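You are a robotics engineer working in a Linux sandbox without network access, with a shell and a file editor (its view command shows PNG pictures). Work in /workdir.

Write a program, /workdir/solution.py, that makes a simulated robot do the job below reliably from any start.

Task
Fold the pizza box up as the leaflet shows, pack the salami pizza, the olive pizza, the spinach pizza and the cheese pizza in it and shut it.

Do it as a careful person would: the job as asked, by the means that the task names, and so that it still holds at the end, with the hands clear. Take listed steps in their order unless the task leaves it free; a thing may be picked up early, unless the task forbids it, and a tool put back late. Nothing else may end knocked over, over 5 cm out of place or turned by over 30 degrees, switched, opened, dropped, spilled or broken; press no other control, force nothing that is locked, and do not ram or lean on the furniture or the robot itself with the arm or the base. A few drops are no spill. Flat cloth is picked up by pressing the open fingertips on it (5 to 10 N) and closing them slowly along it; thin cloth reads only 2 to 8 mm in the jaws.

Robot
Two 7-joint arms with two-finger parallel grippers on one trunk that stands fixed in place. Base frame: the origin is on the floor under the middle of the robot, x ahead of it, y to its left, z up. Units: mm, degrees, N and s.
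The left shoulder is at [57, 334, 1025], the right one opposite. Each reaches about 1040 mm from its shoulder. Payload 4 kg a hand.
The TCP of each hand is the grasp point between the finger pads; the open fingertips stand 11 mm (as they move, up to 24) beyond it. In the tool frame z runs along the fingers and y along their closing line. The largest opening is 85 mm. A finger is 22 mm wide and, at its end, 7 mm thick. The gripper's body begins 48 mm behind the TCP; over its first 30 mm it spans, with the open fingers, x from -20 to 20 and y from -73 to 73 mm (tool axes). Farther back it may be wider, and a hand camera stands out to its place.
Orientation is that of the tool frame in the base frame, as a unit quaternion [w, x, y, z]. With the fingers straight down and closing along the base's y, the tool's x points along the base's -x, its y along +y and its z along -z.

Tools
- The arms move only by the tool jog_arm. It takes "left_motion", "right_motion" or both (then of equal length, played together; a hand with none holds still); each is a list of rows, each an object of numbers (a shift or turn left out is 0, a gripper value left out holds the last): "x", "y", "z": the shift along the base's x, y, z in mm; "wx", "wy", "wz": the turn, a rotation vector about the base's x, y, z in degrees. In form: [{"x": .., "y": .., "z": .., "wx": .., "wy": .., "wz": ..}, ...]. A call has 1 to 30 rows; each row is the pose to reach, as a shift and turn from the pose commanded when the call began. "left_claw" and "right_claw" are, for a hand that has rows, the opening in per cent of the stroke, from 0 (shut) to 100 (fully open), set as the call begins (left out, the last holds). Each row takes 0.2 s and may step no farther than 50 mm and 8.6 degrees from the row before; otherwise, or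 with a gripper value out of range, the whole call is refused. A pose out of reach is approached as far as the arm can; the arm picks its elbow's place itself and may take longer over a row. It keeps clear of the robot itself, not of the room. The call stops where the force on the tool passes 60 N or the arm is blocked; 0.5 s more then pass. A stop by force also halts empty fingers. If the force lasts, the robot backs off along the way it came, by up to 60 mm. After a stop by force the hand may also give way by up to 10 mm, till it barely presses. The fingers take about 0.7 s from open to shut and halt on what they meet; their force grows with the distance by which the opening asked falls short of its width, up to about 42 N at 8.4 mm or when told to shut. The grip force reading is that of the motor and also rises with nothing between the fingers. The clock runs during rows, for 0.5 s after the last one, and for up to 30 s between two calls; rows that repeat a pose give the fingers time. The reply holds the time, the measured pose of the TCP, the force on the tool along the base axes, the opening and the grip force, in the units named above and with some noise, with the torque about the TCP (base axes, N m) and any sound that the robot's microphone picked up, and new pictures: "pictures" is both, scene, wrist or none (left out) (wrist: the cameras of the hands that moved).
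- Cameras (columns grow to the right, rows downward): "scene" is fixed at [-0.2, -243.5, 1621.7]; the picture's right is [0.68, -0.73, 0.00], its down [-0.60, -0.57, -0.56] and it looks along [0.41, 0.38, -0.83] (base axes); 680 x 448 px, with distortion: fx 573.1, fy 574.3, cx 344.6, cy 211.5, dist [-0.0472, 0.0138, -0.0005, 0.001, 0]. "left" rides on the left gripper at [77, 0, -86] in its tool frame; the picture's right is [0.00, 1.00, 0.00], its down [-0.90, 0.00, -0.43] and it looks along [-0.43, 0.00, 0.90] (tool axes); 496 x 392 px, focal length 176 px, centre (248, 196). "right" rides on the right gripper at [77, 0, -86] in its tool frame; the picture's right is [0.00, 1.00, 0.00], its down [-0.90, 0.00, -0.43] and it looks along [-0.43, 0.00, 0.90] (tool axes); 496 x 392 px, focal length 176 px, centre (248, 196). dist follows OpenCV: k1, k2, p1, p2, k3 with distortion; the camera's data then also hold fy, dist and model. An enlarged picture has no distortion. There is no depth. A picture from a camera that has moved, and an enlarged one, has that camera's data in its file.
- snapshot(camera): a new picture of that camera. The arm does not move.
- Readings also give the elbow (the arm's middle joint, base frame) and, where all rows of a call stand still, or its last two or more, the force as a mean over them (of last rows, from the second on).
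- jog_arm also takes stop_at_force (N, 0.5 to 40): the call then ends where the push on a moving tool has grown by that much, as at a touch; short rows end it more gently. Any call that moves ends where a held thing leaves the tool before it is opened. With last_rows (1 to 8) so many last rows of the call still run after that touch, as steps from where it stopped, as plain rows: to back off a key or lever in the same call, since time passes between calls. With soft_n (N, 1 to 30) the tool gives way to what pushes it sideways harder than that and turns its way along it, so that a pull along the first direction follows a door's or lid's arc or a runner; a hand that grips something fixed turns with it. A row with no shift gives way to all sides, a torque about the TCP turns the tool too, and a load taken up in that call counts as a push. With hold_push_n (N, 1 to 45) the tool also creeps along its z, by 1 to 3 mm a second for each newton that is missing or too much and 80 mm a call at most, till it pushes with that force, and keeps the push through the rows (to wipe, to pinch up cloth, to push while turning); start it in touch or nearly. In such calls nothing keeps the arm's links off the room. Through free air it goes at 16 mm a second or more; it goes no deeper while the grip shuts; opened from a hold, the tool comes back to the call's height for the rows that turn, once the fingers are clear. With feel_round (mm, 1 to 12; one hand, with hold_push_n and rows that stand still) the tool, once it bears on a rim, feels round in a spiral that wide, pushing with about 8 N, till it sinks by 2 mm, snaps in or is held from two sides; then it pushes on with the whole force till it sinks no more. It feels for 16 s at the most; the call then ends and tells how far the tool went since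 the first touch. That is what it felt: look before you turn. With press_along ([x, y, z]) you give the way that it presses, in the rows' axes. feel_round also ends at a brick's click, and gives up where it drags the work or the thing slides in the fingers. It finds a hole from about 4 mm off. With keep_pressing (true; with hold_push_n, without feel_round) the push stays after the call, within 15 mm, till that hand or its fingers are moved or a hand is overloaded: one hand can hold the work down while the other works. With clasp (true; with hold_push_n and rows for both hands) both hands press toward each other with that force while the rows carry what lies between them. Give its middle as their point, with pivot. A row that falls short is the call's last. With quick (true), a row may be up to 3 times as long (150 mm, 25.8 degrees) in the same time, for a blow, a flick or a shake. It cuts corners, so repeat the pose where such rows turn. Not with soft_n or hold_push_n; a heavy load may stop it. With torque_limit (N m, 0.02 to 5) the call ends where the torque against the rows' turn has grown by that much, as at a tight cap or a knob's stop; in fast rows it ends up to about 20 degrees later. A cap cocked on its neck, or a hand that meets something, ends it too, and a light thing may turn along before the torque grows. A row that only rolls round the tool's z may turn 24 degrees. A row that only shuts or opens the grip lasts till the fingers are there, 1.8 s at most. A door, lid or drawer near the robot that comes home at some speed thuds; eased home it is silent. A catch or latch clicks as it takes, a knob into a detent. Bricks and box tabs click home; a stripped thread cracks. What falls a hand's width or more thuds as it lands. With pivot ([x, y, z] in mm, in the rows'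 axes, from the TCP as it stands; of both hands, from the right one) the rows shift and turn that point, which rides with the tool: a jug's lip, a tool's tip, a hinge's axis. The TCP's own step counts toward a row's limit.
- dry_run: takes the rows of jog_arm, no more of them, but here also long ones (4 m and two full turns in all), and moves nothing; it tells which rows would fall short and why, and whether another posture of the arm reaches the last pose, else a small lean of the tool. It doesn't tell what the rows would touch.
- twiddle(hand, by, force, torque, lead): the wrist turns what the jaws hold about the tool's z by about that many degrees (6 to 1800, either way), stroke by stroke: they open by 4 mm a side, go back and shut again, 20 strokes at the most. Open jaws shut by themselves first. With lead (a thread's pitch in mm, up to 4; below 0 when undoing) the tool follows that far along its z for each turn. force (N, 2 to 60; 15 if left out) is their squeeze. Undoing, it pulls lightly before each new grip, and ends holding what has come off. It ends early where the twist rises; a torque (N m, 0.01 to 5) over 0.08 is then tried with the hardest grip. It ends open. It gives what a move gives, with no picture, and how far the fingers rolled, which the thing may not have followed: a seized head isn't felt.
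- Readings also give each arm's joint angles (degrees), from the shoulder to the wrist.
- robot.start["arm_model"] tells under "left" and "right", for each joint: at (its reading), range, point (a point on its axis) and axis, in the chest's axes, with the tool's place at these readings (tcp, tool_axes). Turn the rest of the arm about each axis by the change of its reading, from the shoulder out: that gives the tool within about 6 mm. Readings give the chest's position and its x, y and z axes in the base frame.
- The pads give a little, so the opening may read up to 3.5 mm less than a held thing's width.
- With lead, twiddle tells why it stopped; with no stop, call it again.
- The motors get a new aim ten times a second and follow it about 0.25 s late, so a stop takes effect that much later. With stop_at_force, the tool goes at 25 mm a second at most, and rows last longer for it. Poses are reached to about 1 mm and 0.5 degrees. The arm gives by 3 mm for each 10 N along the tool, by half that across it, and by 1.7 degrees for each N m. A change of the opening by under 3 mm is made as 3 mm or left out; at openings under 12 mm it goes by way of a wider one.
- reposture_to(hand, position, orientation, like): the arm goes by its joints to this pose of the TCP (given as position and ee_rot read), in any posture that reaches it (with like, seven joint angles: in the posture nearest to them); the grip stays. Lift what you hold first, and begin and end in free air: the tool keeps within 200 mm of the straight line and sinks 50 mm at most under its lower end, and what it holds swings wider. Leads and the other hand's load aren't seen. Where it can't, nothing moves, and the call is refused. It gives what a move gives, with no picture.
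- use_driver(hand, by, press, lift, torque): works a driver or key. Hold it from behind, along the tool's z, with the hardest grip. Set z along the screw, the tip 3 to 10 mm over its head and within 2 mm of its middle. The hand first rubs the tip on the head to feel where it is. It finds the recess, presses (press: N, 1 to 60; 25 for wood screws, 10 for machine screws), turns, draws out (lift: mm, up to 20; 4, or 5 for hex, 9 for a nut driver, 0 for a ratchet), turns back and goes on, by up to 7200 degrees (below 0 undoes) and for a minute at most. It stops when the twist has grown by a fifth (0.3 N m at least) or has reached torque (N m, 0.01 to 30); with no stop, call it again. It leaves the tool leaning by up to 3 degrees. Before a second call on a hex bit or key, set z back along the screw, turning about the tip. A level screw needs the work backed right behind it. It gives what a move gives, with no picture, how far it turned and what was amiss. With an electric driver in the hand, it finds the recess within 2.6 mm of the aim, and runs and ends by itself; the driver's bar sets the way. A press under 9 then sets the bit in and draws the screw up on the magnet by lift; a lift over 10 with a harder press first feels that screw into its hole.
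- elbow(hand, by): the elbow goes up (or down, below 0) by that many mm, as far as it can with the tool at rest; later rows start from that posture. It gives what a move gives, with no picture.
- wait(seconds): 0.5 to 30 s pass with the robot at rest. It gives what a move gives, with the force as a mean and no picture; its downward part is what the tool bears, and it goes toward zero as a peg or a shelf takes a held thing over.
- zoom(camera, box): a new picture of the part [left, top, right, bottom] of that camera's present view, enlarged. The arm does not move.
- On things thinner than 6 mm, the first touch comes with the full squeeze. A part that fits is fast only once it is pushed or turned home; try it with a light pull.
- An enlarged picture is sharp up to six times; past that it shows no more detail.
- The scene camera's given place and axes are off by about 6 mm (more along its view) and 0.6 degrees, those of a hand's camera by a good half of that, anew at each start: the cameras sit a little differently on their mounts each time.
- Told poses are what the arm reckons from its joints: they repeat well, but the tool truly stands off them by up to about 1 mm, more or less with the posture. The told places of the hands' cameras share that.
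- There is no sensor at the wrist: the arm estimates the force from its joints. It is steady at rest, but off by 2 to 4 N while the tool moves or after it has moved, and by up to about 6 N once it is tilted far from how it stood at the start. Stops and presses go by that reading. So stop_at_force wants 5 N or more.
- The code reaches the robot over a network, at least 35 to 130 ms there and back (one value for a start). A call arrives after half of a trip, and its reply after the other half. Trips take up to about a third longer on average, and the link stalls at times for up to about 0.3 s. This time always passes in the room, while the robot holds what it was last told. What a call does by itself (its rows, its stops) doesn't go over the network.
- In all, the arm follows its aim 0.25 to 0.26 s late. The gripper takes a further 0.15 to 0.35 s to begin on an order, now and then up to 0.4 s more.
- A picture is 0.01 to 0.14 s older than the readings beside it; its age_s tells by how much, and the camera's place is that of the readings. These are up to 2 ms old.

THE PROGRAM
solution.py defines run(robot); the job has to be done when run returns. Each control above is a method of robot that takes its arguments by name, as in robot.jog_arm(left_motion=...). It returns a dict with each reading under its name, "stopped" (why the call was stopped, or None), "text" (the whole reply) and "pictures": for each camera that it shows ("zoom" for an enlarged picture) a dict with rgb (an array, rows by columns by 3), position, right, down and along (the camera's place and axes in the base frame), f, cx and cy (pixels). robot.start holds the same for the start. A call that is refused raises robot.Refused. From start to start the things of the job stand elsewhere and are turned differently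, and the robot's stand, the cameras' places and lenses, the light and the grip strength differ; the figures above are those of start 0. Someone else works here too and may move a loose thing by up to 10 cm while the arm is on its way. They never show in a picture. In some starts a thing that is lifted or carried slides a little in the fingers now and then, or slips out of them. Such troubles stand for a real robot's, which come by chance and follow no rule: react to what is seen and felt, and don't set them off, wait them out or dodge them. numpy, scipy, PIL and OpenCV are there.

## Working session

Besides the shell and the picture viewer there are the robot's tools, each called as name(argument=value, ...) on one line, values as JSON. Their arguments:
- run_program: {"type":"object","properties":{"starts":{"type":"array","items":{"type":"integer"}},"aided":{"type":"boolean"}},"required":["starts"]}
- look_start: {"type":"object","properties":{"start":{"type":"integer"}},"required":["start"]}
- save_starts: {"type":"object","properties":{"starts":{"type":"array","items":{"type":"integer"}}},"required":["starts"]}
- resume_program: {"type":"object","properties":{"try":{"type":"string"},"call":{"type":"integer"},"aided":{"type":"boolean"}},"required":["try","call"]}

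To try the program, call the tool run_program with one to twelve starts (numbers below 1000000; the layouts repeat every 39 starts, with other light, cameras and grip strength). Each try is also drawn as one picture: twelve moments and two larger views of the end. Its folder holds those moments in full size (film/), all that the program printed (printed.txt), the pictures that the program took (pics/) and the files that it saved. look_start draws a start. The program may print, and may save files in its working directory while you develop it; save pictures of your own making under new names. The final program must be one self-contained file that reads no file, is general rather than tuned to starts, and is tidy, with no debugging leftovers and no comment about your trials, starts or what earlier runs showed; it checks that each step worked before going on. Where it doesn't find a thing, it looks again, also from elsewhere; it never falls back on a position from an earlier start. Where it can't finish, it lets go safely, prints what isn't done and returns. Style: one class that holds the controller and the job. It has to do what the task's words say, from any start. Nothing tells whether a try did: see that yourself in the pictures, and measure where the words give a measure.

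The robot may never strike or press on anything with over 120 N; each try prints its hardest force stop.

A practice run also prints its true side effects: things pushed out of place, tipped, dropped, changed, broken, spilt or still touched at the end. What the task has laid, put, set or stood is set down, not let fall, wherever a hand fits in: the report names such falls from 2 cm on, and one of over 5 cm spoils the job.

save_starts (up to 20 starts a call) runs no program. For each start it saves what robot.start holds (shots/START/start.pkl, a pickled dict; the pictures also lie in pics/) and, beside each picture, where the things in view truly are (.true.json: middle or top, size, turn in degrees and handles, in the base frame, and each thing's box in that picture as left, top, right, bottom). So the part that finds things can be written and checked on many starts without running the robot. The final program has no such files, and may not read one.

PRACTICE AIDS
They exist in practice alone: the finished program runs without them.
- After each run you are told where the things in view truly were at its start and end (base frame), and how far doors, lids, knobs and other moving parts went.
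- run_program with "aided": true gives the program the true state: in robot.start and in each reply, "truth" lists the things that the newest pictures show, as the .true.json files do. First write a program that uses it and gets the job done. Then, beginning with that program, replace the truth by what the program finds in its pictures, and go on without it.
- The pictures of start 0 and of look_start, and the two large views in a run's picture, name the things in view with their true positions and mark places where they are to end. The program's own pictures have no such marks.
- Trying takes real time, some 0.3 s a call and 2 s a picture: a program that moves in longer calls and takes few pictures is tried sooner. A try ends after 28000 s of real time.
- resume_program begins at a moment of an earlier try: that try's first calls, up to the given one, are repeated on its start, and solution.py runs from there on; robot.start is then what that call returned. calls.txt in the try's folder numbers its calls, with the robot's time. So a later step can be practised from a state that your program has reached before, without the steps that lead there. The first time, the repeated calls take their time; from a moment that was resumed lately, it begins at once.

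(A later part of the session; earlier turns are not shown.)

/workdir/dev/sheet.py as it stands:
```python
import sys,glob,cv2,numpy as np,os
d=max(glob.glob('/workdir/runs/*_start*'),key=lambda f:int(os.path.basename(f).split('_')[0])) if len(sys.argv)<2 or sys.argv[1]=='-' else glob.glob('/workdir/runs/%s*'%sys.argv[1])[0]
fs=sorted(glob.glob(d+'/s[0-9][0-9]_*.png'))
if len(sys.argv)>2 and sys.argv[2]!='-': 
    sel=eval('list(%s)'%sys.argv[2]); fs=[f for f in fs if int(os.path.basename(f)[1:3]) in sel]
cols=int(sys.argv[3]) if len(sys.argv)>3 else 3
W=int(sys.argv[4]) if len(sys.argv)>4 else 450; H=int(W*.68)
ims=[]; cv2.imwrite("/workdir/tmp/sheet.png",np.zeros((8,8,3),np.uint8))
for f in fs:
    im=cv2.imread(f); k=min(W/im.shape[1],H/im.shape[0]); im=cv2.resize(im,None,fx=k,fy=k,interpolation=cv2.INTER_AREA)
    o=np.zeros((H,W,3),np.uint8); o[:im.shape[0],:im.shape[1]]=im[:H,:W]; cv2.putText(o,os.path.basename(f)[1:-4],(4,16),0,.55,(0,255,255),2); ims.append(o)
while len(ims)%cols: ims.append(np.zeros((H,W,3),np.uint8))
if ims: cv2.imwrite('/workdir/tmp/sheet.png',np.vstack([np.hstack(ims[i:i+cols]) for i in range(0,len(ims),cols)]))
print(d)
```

```bash
cd /workdir && ls && cat dev/core.py && nproc && free -g
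```

```text
dev
keep
pics
runs
shots
solution.py
start0
tmp
import numpy as np, cv2, pickle
from scipy.spatial.transform import Rotation as Ro
DOWN=Ro.from_quat([0,1,0,0])
TIP=24.0
def Rq(q): return Ro.from_quat([q[1],q[2],q[3],q[0]])
def ori(s): return Ro.from_rotvec([s[5],-s[4],0],degrees=True)*Ro.from_euler('z',s[3],degrees=True)*DOWN
def tcp(s): return s[:3]-ori(s).apply([0,0,TIP])
def state(p,R,near):
    z=R.apply([0,0,1]); h=np.hypot(z[0],z[1]); t=np.degrees(np.arctan2(h,-z[2]))
    l=z[:2]/max(h,1e-9)*t
    Y=Ro.from_rotvec([l[1],-l[0],0],degrees=True).inv()*R*DOWN.inv()
    y=Y.as_rotvec(degrees=True)[2]; y+=360*round((near-y)/360)
    return np.r_[np.array(p)+z*TIP,y,l]
_log=open('log.txt','w')
def print(*a): _log.write(' '.join(map(str,a))+'\n'); _log.flush()
PIV={'left side':(-91.5,0),'right side':(91.5,0),'back wall':(0,96.6),'front wall':(0,-96.6)}
CEN={'left side':(-115.6,0),'right side':(115.6,0),'back wall':(0,120.7),'front wall':(0,-120.7),'left back ear':(-115.6,120.2),'right back ear':(115.6,120.2),'left front ear':(-115.5,-122.5),'right front ear':(115.5,-122.5),'wall top':(0,-148),'inner wall':(0,-175.2),'lid':(0,236.4),'right lid wing':(106.3,239.3),'left lid wing':(-106.3,239.3)}
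np.set_printoptions(precision=1,suppress=True,linewidth=200)
class Dev:
    # state: tip xyz, yaw, pointing lean (x,y) degrees
    def __init__(s,robot,yaws=(0,0)):
        s.robot=robot; s.r=robot.start if 'left_position' in robot.start else robot.wait(seconds=.5); s.cmd={}; s.n=0; s.quiet=False; s.calls=0; s.T={}
        for h,y in zip(('left','right'),yaws): s.cmd[h]=np.r_[0,0,0,y,0,0.]; s.sync(h)
        s.table=740.; s.c=None; s.truth(s.r)
        if 'scene' not in s.r['pictures']: s.scam=robot.snapshot(camera='scene'); s.truth(s.scam); s.scam=s.scam['pictures']['scene']
        if 'left_position' not in s.r: pass
    def meas(s,h): return state(s.r[h+'_position'],Rq(s.r[h+'_ee_rot']),s.cmd[h][3])
    def sync(s,h): s.cmd[h]=s.meas(h)
    def truth(s,r):
        tr=r.get('truth')
        if not tr: return
        if isinstance(tr,dict): tr=tr.get('things',tr)
        out=[]; s.seen={t['name']:t for t in tr}
        for t in tr:
            o=s.T.get(t['name']); s.T[t['name']]=t
            if 'now' in t and (o['now'] if o else 0)!=t['now']: out.append('%s=%.1f'%(t['name'][10:].replace('left ','L').replace('right ','R').replace(' ','_'),t['now']))
            if t['name']=='pizza box' and (not o or any(o[k]!=t[k] for k in ('centre','yaw','tilt'))): out.insert(0,'box %s yaw %s tilt %s'%(t['centre'],t['yaw'],t['tilt']))
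        if out: print('      T:',' '.join(dict.fromkeys(out)))
    def frame(s):
        A=[(0,0)];Q=[s.T['pizza box']['centre'][:2]]; flat=all(abs(t.get('now',0))<1 for t in s.T.values())
        for n,t in s.seen.items():
            if n[10:] in PIV: A.append(PIV[n[10:]]); Q.append(t['pivot'][:2])
            if flat and n[10:] in CEN: A.append(CEN[n[10:]]); Q.append(t['centre'][:2])
        A=np.array(A)@[1,1j]; Q=np.array(Q)@[1,1j]
        e=np.sum((Q-Q.mean())*np.conj(A-A.mean())) if len(A)>2 else np.exp(1j*np.radians(s.T['pizza box']['yaw'])); e/=abs(e)
        c=Q.mean()-e*A.mean(); s.c=np.array([c.real,c.imag]); s.yaw=np.degrees(np.angle(e)); print('frame',s.c,round(s.yaw,2))
    def B(s,u,v,w,yaw=0,lu=0,lv=0):
        a=np.radians(s.yaw); M=np.array([[np.cos(a),-np.sin(a)],[np.sin(a),np.cos(a)]])
        return np.r_[s.c+M@[u,v],s.table+w,yaw+s.yaw,M@[lu,lv]]
    def inB(s,st):
        a=np.radians(s.yaw); M=np.array([[np.cos(a),np.sin(a)],[-np.sin(a),np.cos(a)]])
        return np.r_[M@(st[:2]-s.c),st[2]-s.table,st[3]-s.yaw,M@st[4:6]]
    def force(s,h):
        a=np.radians(s.yaw); M=np.array([[np.cos(a),np.sin(a),0],[-np.sin(a),np.cos(a),0],[0,0,1]])
        return M@s.r[h+'_wrist_force']
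    def rows(s,h,way,step):
        out=[];a=s.cmd[h]
        for b in way:
            b=np.array(b,float)
            n=int(max(np.linalg.norm(tcp(b)-tcp(a))/step,np.linalg.norm(b[:3]-a[:3])/step,np.hypot(b[3]-a[3],np.linalg.norm(b[4:]-a[4:]))/7.5)-1e-6)+1
            out+=[a+(b-a)*i/n for i in range(1,n+1)]; a=b
        return out
    def go(s,left=None,right=None,step=40,lc=None,rc=None,tag='',**kw):
        P={h:s.rows(h,w,step) for h,w in (('left',left),('right',right)) if w is not None}
        N=max(map(len,P.values()))
        for h in P: P[h]+=[P[h][-1]]*(N-len(P[h]))
        i=0
        while i<N:
            j=min(N,i+30)
            while any(abs(P[h][k][3]-s.cmd[h][3])>165 for h in P for k in range(i,j)): j-=1
            a={}
            for h in P:
                p0=tcp(s.cmd[h]);R0=ori(s.cmd[h]).inv()
                a[h+'_motion']=[dict(zip(('x','y','z','wx','wy','wz'),map(float,np.r_[tcp(q)-p0,(ori(q)*R0).as_rotvec(degrees=True)]))) for q in P[h][i:j]]
                c=lc if h=='left' else rc
                if c is not None: a[h+'_claw']=float(c)
            k=dict(kw)
            if j<N: k.pop('pictures',None)
            s.r=s.robot.jog_arm(**a,**k); s.calls+=1
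            for h in P: s.cmd[h]=P[h][j-1].copy()
            msg=' '.join('%s %s F%s o%.1f g%.0f'%(h[0].upper(),s.inB(s.meas(h)),s.force(h),s.r[h+'_opening'],s.r[h+'_grip_force']) for h in P)
            extra=[l for l in s.r['text'].split('\n') if not l.startswith(('time_s','left_','right_','chest','left joints','right joints','truth'))]
            if not s.quiet or (s.r['stopped'] and 'stop_at_force' not in kw): print('#%d %.0fs %s'%(s.calls,s.r['time_s'],tag),msg,' | '.join(extra).replace('the force on the tool changed by as much as was asked; the commanded pose now lies on the row\'s line, as far along as the tool got','touch')[:200])
            s.truth(s.r)
            if s.r['stopped']:
                for h in P: s.sync(h)
                return s.r['stopped']
            i=j
    def L(s,*w,**k): return s.go(left=w,**k)
    def R(s,*w,**k): return s.go(right=w,**k)
    def H(s,h,*w,claw=None,**k): return s.go(**{h:w,h[0]+'c':claw},**k)
    def D(s,u,v,w=0): return s.B(u,v,w)[:3]-s.B(0,0,0)[:3]
    def rel(s,h,*d,**k): return s.H(h,*[s.cmd[h]+np.r_[s.D(*q[:3]),(list(q[3:])+[0,0,0])[0],s.D(*(list(q[4:])+[0,0])[:2])[:2]] for q in d],**k)
    def push(s,h,n,d=None,rows=6,**k):
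        if d is not None: k['press_along']=[float(x) for x in s.D(*d)]
        r=s.H(h,*[s.cmd[h]]*rows,hold_push_n=n,**k); s.sync(h); return r
    def zoom(s,name,cam,box):
        r=s.robot.zoom(camera=cam,box=box); s.calls+=1; s.n+=1; cv2.imwrite('s%02d_%s.png'%(s.n,name),r['pictures']['zoom']['rgb'][:,:,::-1]); s.truth(r)
    def shot(s,name,at=(0,0,20),rad=190,cam='scene'):
        if cam=='scene':
            p=s.robot.start['pictures'].get('scene') if not hasattr(s,'scam') else s.scam
            d=s.B(*at)[:3]-p['position']; z=d@p['along']; x=d@p['right']/z*p['f']+p['cx']; y=d@p['down']/z*p['f']+p['cy']; r=rad/z*p['f']
            box=[max(0,x-r),max(0,y-r*.66),min(680,x+r),min(448,y+r*.66)]
            r=s.robot.zoom(camera='scene',box=[int(b) for b in box]); im=r['pictures']['zoom']['rgb']
        else:
            r=s.robot.snapshot(camera=cam); im=r['pictures'][cam]['rgb']
        s.calls+=1; s.n+=1; cv2.imwrite('s%02d_%s.png'%(s.n,name),im[:,:,::-1]); print('#%d shot %d %s'%(s.calls,s.n,name)); s.truth(r)
        return r
2
               total        used        free      shared  buff/cache   available
Mem:               3           0           3           0           0           3
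Swap:              0           0           0
```

```bash
cd /workdir && cat dev/ops.py && cat dev/e1.py && cat dev/last.sh && ls runs keep tmp
```

```text
def rot2(a): a=np.radians(a); return np.array([np.cos(a),np.sin(a)])
def short(o): return np.interp(o,[0,20,42,65,85],[0,.3,2.4,6.8,13])
def corner(s,st,y,op,toward=None):
    """state that puts the lowest corner of the finger face at offset y (toward a box direction) on st's point"""
    R=ori(st); ax=R.apply([0,1,0]); sg=1 if toward is None else np.sign(ax@s.D(*toward))
    x=-11*np.clip(R.apply([1,0,0])[2]*20,-1,1)
    q=st.copy(); q[:3]-=R.apply([x,sg*y,-short(op)]); return q
def hold(s,h,u,v,yaw,lu=0,lv=0,w=3,n=42,op=20,against=(0,0)):
    P=lambda w:corner(s,s.B(u,v,w,yaw,lu,lv),0,op)
    s.H(h,P(90),P(w+2),claw=op/.85)
    s.push(h,n,(*(np.array(against)*.12),-1),keep_pressing=True,tag='hold')
def unhold(s,h,up=110):
    s.rel(h,(0,0,32),(0,0,32)); s.sync(h); q=s.inB(s.cmd[h]); q[2]=up; s.H(h,s.B(*q))
def lift(s,h,hinge,out,L,yaw,lean=(0,0),to=48,N=17,op=60,extra=0):
    B=s.B; hinge=np.array(hinge,float); out=np.array(out,float); l=np.array(lean)-5.5*out
    P=lambda d,w:corner(s,B(*(hinge+out*d),w,yaw,*l),op/2,op,out)
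    s.H(h,P(L+6,80),claw=op/.85)
    for k in range(3):
        s.H(h,P(L+6,4))
        s.H(h,P(L+6,-5),step=1,stop_at_force=6,tag='table')
        s.push(h,N-2*k,(*-out,-.15),rows=8,tag='edge')
        d0=(s.inB(s.meas(h))-s.inB(P(L,0)))[:2]@out
        if d0<-11:
            s.rel(h,(0,0,15),(*(out*(10-d0)),15),tag='missed %.1f'%d0); s.sync(h); continue
        ang=np.degrees(np.cumsum([1.5,1.5,2,2,3,3,4,4,5]+[6]*20)/L); ang=np.r_[ang[ang<to-2],to,to]
        s.rel(h,*[(*(out*(L*(np.cos(t)-1)-extra*min(1,L*t/30))),L*np.sin(t)) for t in np.radians(ang)],tag='lift')
        ok=s.force(h)[:2]@out>4
        s.rel(h,(*(out*12),0),(*(out*(L*(1-np.cos(np.radians(to)))+18)),0),tag='off %s d0=%.1f'%(ok,d0)); s.sync(h)
        return hinge+out*d0*.8
def over(s,h,hinge,out,L,yaw,lean=(0,0),to=133,frm=15,dwell=0,press=0):
    B=s.B; hinge=np.array(hinge,float); out=np.array(out,float)
    P=lambda d,w:B(*(hinge+out*d),max(w,2+11*np.sin(np.radians(np.hypot(*lean)))),yaw,*lean)
    s.H(h,P(L+20,45),P(L+20,45),claw=0)
    way=[P(L+20,12),P(L+18,2)]
    for a in np.r_[frm,np.arange(25,to-4,12),to]:
        c,n=rot2(a)
        if a<=90: way.append(P(L*c+1.5*n+12.5-2,1.5+L*n-15))
        else:
            r=L-8; k=np.interp(a,[120,135],[1,0]); way.append(P(r*c+1.5*n+6.5+6*k,1.5+r*n-1.5*c-8*k))
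    s.H(h,*way,way[-1],tag='over')
    if press: s.push(h,press,(0,0,-1),tag='press')
    if dwell:
        r_=s.robot.wait(seconds=dwell); s.calls+=1; s.truth(r_)
    s.H(h,P(-5,38),P(35,45),P(40,75),tag='off')
def ear(s,h,su,sv,yaw,lean=(0,0),to=145,side=86,r=40,R=13):
    B=s.B; t=np.radians(side); up=np.array([su*np.cos(t),0,np.sin(t)]); inn=np.array([-su*np.sin(t),0,np.cos(t)]); al=np.array([0,sv,0.])
    H=np.array([su*91.5,sv*93.2,1.5]); way=[]
    for a in np.r_[-32,-15,np.linspace(0,to,11)]:
        c,n=rot2(a); e=al*c+inn*n; nn=al*n-inn*c
        hh=np.interp(a,[60,120],[42,20]); p=H+up*hh+e*r; nh=nn[:2]/np.linalg.norm(nn[:2])
        way.append(B(*(p[:2]+nh*R),9,yaw,*lean))
    top=way[0].copy(); top[2]=s.table+85
    s.H(h,top,*way,*way[-1:]*6,claw=0,tag='ear')
    q=s.inB(way[-1]); s.H(h,B(q[0]-su*8,q[1],q[2]+10,yaw,*lean),B(q[0]-su*20,q[1]+sv*10,70,yaw,*lean),B(q[0]-su*20,q[1]+sv*10,85,yaw,*lean),tag='off')

def front(s,h='right',yaw=0,U=-45):
    B=s.B
    s.R(B(0,-200,120,yaw))
    hg=lift(s,h,(0,-148),(0,-1),49,yaw,to=66,N=15)
    s.frame()
    op=42
    P=lambda x,z:corner(s,B(U,-96.6+x,1.5+max(z,1),yaw),op/2+7,op,(0,1))
    s.R(P(-120,50),P(-120,50),rc=op/.85)
    def C(t1,b,r=42):
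        c,n=rot2(t1+b); p=48.1*rot2(t1)*[-1,1]+6.6*rot2(t1+b/5)*[-1,1]
        if t1+b<=90: return P(p[0]-46*c-1.5*n-5,p[1]+46*n-13)
        k=np.interp(t1+b,[120,135],[1,0]); return P(p[0]-(r-3)*c-1.5*n-6*k,p[1]+(r-3)*n-1.5*c-8*k)
    s.R(P(-112,1.5),*[C(*q) for q in ((0,20),(2,35),(5,50),(10,65),(20,70),(35,72),(50,75))],tag='up')

def nudge(s,h,su,yaw,lean):
    P=lambda u,w:s.B(su*u,-50,w,yaw,*lean)
    s.H(h,P(130,85),P(125,30),*[P(102,30)]*10,tag='nudge'); s.H(h,P(125,32),P(125,85))
def roll(s,h='right',yaw=0,U=-45):
    B=s.B
    P=lambda x,z,l,op=42:corner(s,B(U,-96.6+x,1.5+z,yaw,0,l),op/2,op,(0,1))
    for x,z,l in ((-6,75,10),(10,73,18),(22,68,24),(29,61,26),(32,54,26),(33,46,24),(33,38,18),(32,30,10),(31,24,3)):
        s.R(P(x,z,l),tag='a%d %d'%(x,z))
    for o,c in ((30,9),(19,6),(13,4)):
        q=B(U,-96.6+c,20,yaw); s.R(q,q,q,rc=o/.85,tag='close')
    unhold(s,'left',90)
    s.L(B(60,-40,90,270,-20,0),B(60,-92,80,270,-20,0),B(60,-92,62,270,-20,0),lc=0)
    s.shot('roll',cam='right')
    s.push('left',25,(0,0,-1),rows=10,keep_pressing=True,tag='top')
    q=B(U,-96.6+3.3,20,yaw); s.R(q,q,q,rc=0,tag='close')
    s.shot('roll'); s.shot('roll',cam='right')
    s.R(q,q,q,rc=40); s.rel('right',(0,0,80)); unhold(s,'left',150); s.shot('end'); s.shot('end',cam='right')
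def lidpt(b,l,sl,d):
    """(v,w) of a point sl along the lid from its hinge and d inward of it, back wall at b, lid crease at l"""
    h=np.array([96.6,1.5])+48.1*rot2(b); e=rot2(b+l)
    return h+sl*e+d*np.array([-e[1],e[0]])
def W(s,t):
    s.r=s.robot.wait(seconds=t); s.calls+=1; s.truth(s.r)
def ear2(s,h,su,sv,yaw,lv=0,frm=-32,gap=6,op=52,r=30,w=16,dwell=0):
    B=s.B; way=[]
    def P(uf,vc,o,w=w): return B(su*(uf+o/2),sv*vc+np.tan(np.radians(lv))*(33-w),w-short(o),yaw,0,lv)
    for a in np.r_[frm,np.arange(frm//15*15+15,140,15)]:
        c,n=rot2(a); p=np.array([91.5,93.2])+r*np.array([-n,c])+1.5*np.array([c,n])
        way.append((p[0]+12.5*np.clip((100-a)/20,0,1),p[1]+11*np.clip(a/10,-1,1)))
    s.H(h,P(*way[0],op,75),P(*way[0],op,75),claw=op/.85)
    s.H(h,*[P(*q,op) for q in way],P(93-op/2-2.5,way[-1][1]-3,op),step=20,tag='ear')
    q=P(93-gap-1,way[-1][1]-3,gap); s.H(h,*[q]*6,claw=gap/.85,tag='pinch')
    if dwell: W(s,dwell)
    q=P(93-gap-1-6,way[-1][1]-3,gap+12); s.H(h,q,q,q,P(93-gap-7,way[-1][1]-3,gap+12,75),claw=(gap+12)/.85,tag='off')
def pizza(s,h,name,u,v,grip):
    t=s.T[name+' pizza']; c=t['centre']; yaw=(t['yaw']+90+90)%180-90
    P=lambda z:np.array([c[0],c[1],z,yaw,0,0.])
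    z=750+6-short(51)
    s.H(h,P(860),P(z),claw=66/.85)
    s.H(h,*[P(z)]*4,claw=grip/.85,tag='grip')
    s.H(h,P(z+15),P(z+100),P(z+100),tag='up')
    Q=lambda w:s.B(u,v,w,-90)
    w=3+6-short(51)
    s.H(h,Q(w+110),Q(w+15),Q(w+.5),Q(w+.5),tag='down')
    s.H(h,*[Q(w+.5)]*3,claw=58/.85); s.H(h,Q(110),tag='left')
def swing(s):
    B=s.B
    def P(b,l=0,r=160):
        if l==0: e=lidpt(b,0,183.3,-1.5); return B(0,e[0]+11,e[1]-22,270)
        e=lidpt(b,l,r,-1.5); return B(0,e[0]+11,e[1],270)
    return P
def look(s): s.truth(s.robot.snapshot(camera='scene')); s.calls+=1
def shut(s):
    B=s.B; G=30
    def RP(v,w,lean=30):   # foremost corner of closed tip
        c,n=rot2(lean); return B(0,v-11*c,w-11*n,-270,0,lean)
    def LP(v,w):           # inner corner of front finger
        c,n=rot2(G); o=np.array([v,w])+42.5*np.array([c,-n])+13*np.array([-n,-c]); return B(0,*o,180,0,-G)
    def on(b,l,r):
        a=b+l; p=lidpt(b,l,r,-1.5)
        if a<180-G: p=p+7*np.array([1,-1])*rot2(G)
        return LP(*p)
    s.go(left=[B(0,380,240,180,0,-G),on(30,0,172)],right=[B(0,-150,120,-270,0,30),RP(-110,30)],lc=100,rc=0)
    s.R(RP(-99.5,28),step=10)
    s.L(*[on(*q) for q in ((40,0,170),(55,0,165),(70,3,150),(85,8,120),(90,15,95),(90,25,80),(90,40,72),(90,50,70))],step=20,tag='swing'); look(s)
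    F=lambda phi:LP(25.5,49.6+1.5/np.cos(np.radians(phi))+71.1*np.tan(np.radians(phi)))
    s.L(F(30),F(18),F(18),step=10,tag='low'); s.shot('low',at=(0,0,60),rad=220)
    s.R(RP(-120,40),RP(-120,80),step=20)
    s.R(RP(-95,80),RP(-76,78),RP(-76,78),step=6,tag='tuck'); s.shot('tuck',at=(0,0,60),rad=220)
    s.go(left=[F(p) for p in (16,14,12,10,9,9)],right=[RP(-76,w) for w in (73,69,66,64,64,64)],tag='down'); s.shot('down',at=(0,0,60),rad=220)
    s.R(RP(-100,66),RP(-105,100),RP(-50,105),RP(-50,95),step=15,tag='round'); look(s)
    s.push('right',10,(0,0,-1),rows=12,tag='press'); look(s)
    s.rel('left',(0,10,0),(0,30,100)); s.shot('press',at=(0,0,60),rad=220)
    s.rel('right',(0,0,10),(0,0,100),step=10); s.shot('end',at=(0,0,60),rad=220)
    W(s,20); s.shot('end',at=(0,0,60),rad=220)
def run(robot):
    s=Dev(robot,(270,-45)); s.frame(); B=s.B
    shut(s)
d=$(ls -d /workdir/runs/*_start* | sort -V | tail -1); cat $d/log.txt | tail -n ${1:-200}; python3 /workdir/dev/sheet.py - ${2:--} ${3:-3} ${4:-450}
keep:
ops_036.py

runs:
003_start2
004_start2
005_start2
006_start0
007_start18
008_start18
009_start18
010_start18
011_start18
012_start18
013_start18
014_start18
015_start18
016_start18
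017_start18
018_start18
019_start18
020_start18
021_start18
022_start18
023_start18
024_start18
025_start18
026_start18
027_start18
028_start18
029_start18
030_start18
031_start18
032_start18
033_start18
034_start18
035_start18
036_start18

tmp:
a.png
b.png
geo.py
hand.py
lay.py
lay2.py
m0.png
m1.png
m2.png
mont.py
sheet.png
stitch.py
top.py
```

```bash
cd /workdir && cat tmp/geo.py tmp/top.py tmp/lay2.py dev/sheet.py && python3 tmp/lay2.py && ls shots/0 shots/0/pics && cat shots/0/pics/*left.true.json | head -c 5000
```

```text
import json,numpy as np,collections,glob
acc=collections.defaultdict(list)
for s in range(39):
    T={}
    for c in ['scene','left','right']:
        for t in json.load(open(f'shots/{s}/pics/000_{c}.true.json'))['things']: T[t['name']]=t
    b=T['pizza box']; c=np.array(b['centre']); a=np.radians(b['yaw'])
    R=np.array([[np.cos(a),np.sin(a),0],[-np.sin(a),np.cos(a),0],[0,0,1]])
    for n,t in T.items():
        if 'pivot' in t: acc[n].append(np.r_[R@(np.array(t['centre'])-c),R@(np.array(t['pivot'])-c),R@np.array(t['axis'])])
for n,v in acc.items(): print(n,len(v),np.round(np.mean(v,0),1))
import pickle,cv2
P=pickle.load(open('runs/005_start2/P.pkl','rb'))
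sc=2.6; v,u=np.meshgrid(np.arange(-215,385,1/sc),np.arange(-155,155,1/sc))
a=np.radians(-7.2); X=np.stack([365+u*np.cos(a)-v*np.sin(a),163+u*np.sin(a)+v*np.cos(a),u*0+743],-1)
out=np.zeros(u.shape+(3,),np.uint8)
for k,p in P.items():
    if not k.startswith('t_'): continue
    d=X-p['position']; z=d@p['along']; x=(d@p['right']/z*p['f']+p['cx']).astype('f4'); y=(d@p['down']/z*p['f']+p['cy']).astype('f4')
    im=cv2.remap(p['rgb'],x,y,cv2.INTER_CUBIC); m=(x>1)&(x<494)&(y>1)&(y<390); out[m]=im[m]
out=np.ascontiguousarray(out[:,:,::-1])
for t in range(-200,385,50):
    x=int((t+215)*sc); cv2.line(out,(x,0),(x,12),(255,0,0),1); cv2.putText(out,str(t),(x+2,22),0,.4,(255,0,0))
for t in range(-150,155,50):
    x=int((t+155)*sc); cv2.line(out,(0,x),(12,x),(255,0,0),1); cv2.putText(out,str(t),(14,x+4),0,.4,(255,0,0))
cv2.imwrite('tmp/b.png',out)
import cv2,numpy as np,pickle,json,glob,sys
def proj(p,X):
    d=X-p['position']; z=d@p['along']; x=d@p['right']/z; y=d@p['down']/z
    if 'dist' in p:
        k1,k2,p1,p2,k3=p['dist']; r=np.minimum(x*x+y*y,1.5); g=1+k1*r+k2*r*r
        x,y=x*g+2*p1*x*y+p2*(r+2*x*x),y*g+p1*(r+2*y*y)+2*p2*x*y
    return np.where(z>10,x*p['f']+p['cx'],-1).astype('f4'),np.where(z>10,y*p.get('fy',p['f'])+p['cy'],-1).astype('f4')
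def top(p,res=4,z=740,x0=100,x1=1000,y0=-500,y1=800):
    xs,ys=np.meshgrid(np.arange(x1,x0,-res),np.arange(y1,y0,-res),indexing='ij')
    X=np.dstack([xs,ys,xs*0+z]).astype(float); u,v=proj(p,X)
    return cv2.remap(p['rgb'][:,:,::-1].copy(),u-.5,v-.5,cv2.INTER_LINEAR)
if __name__=='__main__':
    ims=[]
    for i in range(39):
        s=pickle.load(open('shots/%d/start.pkl'%i,'rb')); m=top(s['pictures'][sys.argv[1]]); cv2.putText(m,str(i),(3,14),0,.5,(0,255,255),2); ims.append(m)
    ims+=[ims[0]*0]
    cv2.imwrite('tmp/m0.png',np.vstack([np.hstack(ims[i:i+5]) for i in range(0,40,5)]))
import json,glob,numpy as np
for i in range(39):
    T={}
    for f in glob.glob(f'shots/{i}/pics/*.true.json'):
        for t in json.load(open(f))['things']: T[t['name']]=t
    b=T.get('pizza box')
    if not b: print(i,'none'); continue
    c=np.array(b['centre'][:2]); a=np.radians(b['yaw']); M=np.array([[np.cos(a),-np.sin(a)],[np.sin(a),np.cos(a)]])
    W=lambda u,v:c+M@[u,v]
    dl=lambda u,v:int(np.linalg.norm(W(u,v)-[57,334])); dr=lambda u,v:int(np.linalg.norm(W(u,v)-[57,-334]))
    bo=T.get('serving board'); lf=T.get('leaflet')
    s=''
    if bo: s+=' board %s y%d'%((M.T@(np.array(bo['centre'][:2])-c)).round().astype(int),(bo['yaw']+90-b['yaw']+90)%180-90)
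    if lf: s+=' leaf %s y%d'%((M.T@(np.array(lf['centre'][:2])-c)).round().astype(int),(lf['yaw']+90-b['yaw']+90)%180-90)
    print(i,c.astype(int),int(b['yaw']),'L:',dl(-120,0),dl(120,0),dl(-110,240),dl(0,350),'R:',dr(0,0),dr(120,0),dr(0,200),dr(-110,240),s)
import sys,glob,cv2,numpy as np,os
d=max(glob.glob('/workdir/runs/*_start*'),key=lambda f:int(os.path.basename(f).split('_')[0])) if len(sys.argv)<2 or sys.argv[1]=='-' else glob.glob('/workdir/runs/%s*'%sys.argv[1])[0]
fs=sorted(glob.glob(d+'/s[0-9][0-9]_*.png'))
if len(sys.argv)>2 and sys.argv[2]!='-': 
    sel=eval('list(%s)'%sys.argv[2]); fs=[f for f in fs if int(os.path.basename(f)[1:3]) in sel]
cols=int(sys.argv[3]) if len(sys.argv)>3 else 3
W=int(sys.argv[4]) if len(sys.argv)>4 else 450; H=int(W*.68)
ims=[]; cv2.imwrite("/workdir/tmp/sheet.png",np.zeros((8,8,3),np.uint8))
for f in fs:
    im=cv2.imread(f); k=min(W/im.shape[1],H/im.shape[0]); im=cv2.resize(im,None,fx=k,fy=k,interpolation=cv2.INTER_AREA)
    o=np.zeros((H,W,3),np.uint8); o[:im.shape[0],:im.shape[1]]=im[:H,:W]; cv2.putText(o,os.path.basename(f)[1:-4],(4,16),0,.55,(0,255,255),2); ims.append(o)
while len(ims)%cols: ims.append(np.zeros((H,W,3),np.uint8))
if ims: cv2.imwrite('/workdir/tmp/sheet.png',np.vstack([np.hstack(ims[i:i+cols]) for i in range(0,len(ims),cols)]))
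print(d)
0 [486 268] 2 L: 316 552 354 504 R: 739 817 906 893  board [ -35 -355] y-1
1 [408 169] -10 L: 273 504 298 449 R: 613 672 799 810  board [  98 -308] y1
2 [365 163] -7 L: 245 465 241 392 R: 584 644 770 782  board [  64 -356] y7 leaf [305 105] y7
3 [417 216] 18 L: 290 480 196 331 R: 657 754 798 766  board [ -32 -357] y-24
4 [443 247] 16 L: 296 504 242 382 R: 697 792 841 810  board [-104 -315] y-25 leaf [312 -70] y-18
5 [383 157] 8 L: 283 472 189 325 R: 589 675 750 736  board [  66 -309] y-9 leaf [339 110] y-2
6 [379 279] 17 L: 225 437 204 355 R: 692 781 846 823  board [ -68 -321] y-15 leaf [352  -5] y-19
7 [351 155] 4 L: 255 447 175 318 R: 570 646 743 739  board [  10 -346] y3
8 [515 131] -1 L: 393 613 354 486 R: 652 740 809 789  board [  19 -340] y7
9 [477 306] -10 L: 301 540 420 575 R: 765 820 952 962  leaf [311  54] y14
10 [392  83] -4 L: 324 523 242 372 R: 534 611 708 706 
11 [315 246] 0 L: 163 388 212 367 R: 634 692 821 833  board [  70 -338] y8 leaf [341  27] y5
12 [373 186] 14 L: 266 448 162 300 R: 608 698 762 741  board [ -23 -292] y-12 leaf [359  89] y-7
13 [414 259] 9 L: 256 478 255 405 R: 692 774 855 839  board [  19 -354] y-7 leaf [299 -35] y-11
14 [352 228] 10 L: 217 421 182 334 R: 634 714 802 792  board [  -3 -322] y-10 leaf [320  89] y-5
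15 [489 220] 23 L: 359 546 245 361 R: 702 809 818 769  board [-136 -269] y-26 leaf [322  16] y-22
16 [557 262] 5 L: 389 622 401 544 R: 777 866 930 904  leaf [245  15] y1
17 [331 160] -11 L: 217 438 227 380 R: 564 612 757 779  board [  73 -295] y12 leaf [289 146] y16
18 [409 117] 10 L: 333 509 201 317 R: 572 666 721 698  board [ -46 -343] y-11 leaf [ 294 -106] y-6
19 [414 167] -16 L: 276 512 331 484 R: 615 664 806 825  leaf [273 209] y20
20 [486 272] 3 L: 316 551 351 501 R: 742 822 907 894  board [ -14 -307] y-9
21 [425 187] 20 L: 317 492 187 307 R: 637 739 769 732  board [ -35 -325] y-25 leaf [326 -29] y-17
22 [476 266] 14 L: 317 536 289 430 R: 731 826 876 845  board [ -71 -293] y-23 leaf [295 -61] y-15
23 [367 168] 11 L: 269 451 163 301 R: 590 677 749 733  board [ -23 -318] y-11 leaf [306  61] y-10
24 [384 272] -5 L: 213 452 302 458 R: 688 744 875 887  board [  94 -303] y6 leaf [293  75] y6
25 [366 293] 6 L: 197 429 255 410 R: 699 769 874 871  board [  34 -357] y-6 leaf [350  47] y-11
26 [373 162] 2 L: 263 467 207 351 R: 588 663 761 758  board [ -13 -315] y3 leaf [324  10] y-4
27 [327 168] -4 L: 217 426 194 346 R: 570 628 756 769  board [  85 -288] y-5 leaf [327  78] y2
28 [409  92] 8 L: 348 521 210 320 R: 552 646 703 681  leaf [289  92] y-5
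29 [461 225] -8 L: 299 537 358 511 R: 689 753 871 875 
30 [510  59] 5 L: 438 630 325 428 R: 599 700 735 701  leaf [292  52] y1
31 [532 136] 18 L: 430 610 296 390 R: 668 777 778 727  board [ -94 -319] y-15
32 [394 238] -3 L: 234 468 282 436 R: 663 727 846 851  board [ 101 -335] y1
33 [453 164] -7 L: 317 547 326 473 R: 636 706 813 813  board [ 136 -342] y2
34 [360 190] -3 L: 229 448 229 381 R: 605 668 788 796  board [  13 -328] y12 leaf [292  80] y2
35 [373 263] -18 L: 204 443 343 498 R: 675 706 873 905  board [ 149 -263] y11
36 [567 264] 2 L: 397 633 425 571 R: 785 871 943 921 
37 [403 212] 11 L: 270 474 213 356 R: 646 733 803 784  board [  10 -322] y-5 leaf [309 116] y-10
38 [419  89] 0 L: 344 540 252 376 R: 556 641 720 709  board [  15 -283] y4 leaf [327  97] y-3
shots/0:
pics
start.pkl

shots/0/pics:
000_left.json
000_left.png
000_left.true.json
000_right.json
000_right.png
000_right.true.json
000_scene.json
000_scene.png
000_scene.true.json
{"time_s": 0.0, "things": [{"name": "pizza box", "centre": [486.0, 268.0, 741.0], "size": [183.0, 193.0, 3.0], "yaw": 2.0, "tilt": 0, "foot_top_z": [740.0, 743.0], "box": [189, 112, 293, 205]}, {"name": "salami pizza", "centre": [407.0, -132.0, 760.0], "size": [51.0, 71.0, 19.0], "yaw": -92.0, "tilt": 0, "foot_top_z": [750.0, 769.0], "box": [0, 101, 47, 145]}, {"name": "pizza box inside", "top": [486.0, 269.0, 743.0], "size": [156.0, 156.0], "yaw": 2.0}, {"name": "olive pizza", "centre": [405.0, -48.0, 760.0], "size": [51.0, 71.0, 19.0], "yaw": -90.0, "tilt": 0, "foot_top_z": [750.0, 769.0], "box": [41, 100, 90, 144]}, {"name": "spinach pizza", "centre": [521.0, -129.0, 760.0], "size": [51.0, 71.0, 19.0], "yaw": -88.0, "tilt": 0, "foot_top_z": [750.0, 769.0], "box": [29, 165, 74, 200]}, {"name": "cheese pizza", "centre": [519.0, -45.0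, 760.0], "size": [51.0, 71.0, 19.0], "yaw": -86.0, "tilt": 0, "foot_top_z": [750.0, 769.0], "box": [71, 164, 113, 199]}, {"name": "serving board", "centre": [463.0, -88.0, 745.0], "size": [150.0, 250.0, 10.0], "yaw": -89.0, "tilt": 0, "foot_top_z": [740.0, 750.0], "box": [0, 78, 124, 210]}, {"name": "pizza box left side", "centre": [371.0, 263.0, 741.0], "moves": "turns", "axis": [-0.04, 1.0, 0.0], "pivot": [395.0, 264.0, 741.0], "now": 0.0, "shut_open": [90.0, 0.0], "box": [185, 82, 294, 118]}, {"name": "pizza box back wall", "centre": [482.0, 388.0, 741.0], "moves": "turns", "axis": [1.0, 0.04, 0.0], "pivot": [483.0, 364.0, 741.0], "now": -0.0, "shut_open": [90.0, 0.0], "box": [288, 112, 320, 201]}, {"name": "green shaker lid", "centre": [720.0, -50.0, 820.0], "size": [42.0, 42.0, 15.0], "yaw": -90.0, "tilt": 0, "foot_top_z": [812.0, 827.0], "box": [91, 266, 115, 285]}, {"name": "pizza box front wall", "centre": [491.0, 147.0, 741.0], "moves": "turns", "axis": [-1.0, -0.04, 0.0], "pivot": [490.0, 171.0, 741.0], "now": -0.0, "shut_open": [90.0, 0.0], "box": [163, 117, 204, 206]}, {"name": "pizza box right side", "centre": [602.0, 272.0, 741.0], "moves": "turns", "axis": [0.04, -1.0, 0.0], "pivot": [578.0, 271.0, 741.0], "now": 0.0, "shut_open": [90.0, 0.0], "box": [205, 201, 287, 222]}, {"name": "pizza box left back ear", "centre": [366.0, 383.0, 741.0], "handles": [[375.0, 404.0, 741.0]], "moves": "turns", "axis": [1.0, 0.04, 0.0], "pivot": [367.0, 356.0, 741.0], "now": 0.0, "shut_open": [90.0, 0.0], "box": [291, 82, 325, 111]}, {"name": "pizza box wall top", "centre": [492.0, 120.0, 741.0], "moves": "turns", "axis": [-1.0, -0.04, 0.0], "pivot": [492.0, 123.0, 741.0], "now": -0.0, "shut_open": [90.0, 0.0], "box": [160, 121, 183, 205]}, {"name": "pizza box left front ear",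 "centre": [376.0, 141.0, 741.0], "handles": [[386.0, 119.0, 741.0]], "moves": "turns", "axis": [-1.0, -0.04, 0.0], "pivot": [374.0, 170.0, 741.0], "now": -0.0, "shut_open": [90.0, 0.0], "box": [153, 89, 190, 117]}, {"name": "pizza box right back ear", "centre": [597.0, 392.0, 741.0], "handles": [[592.0, 413.0, 741.0]], "moves": "turns", "axis": [1.0, 0.04, 0.0], "pivot": [599.0, 365.0, 741.0], "now": 0.0, "shut_open": [90.0, 0.0], "box": [286, 201, 311, 219]}]}
```

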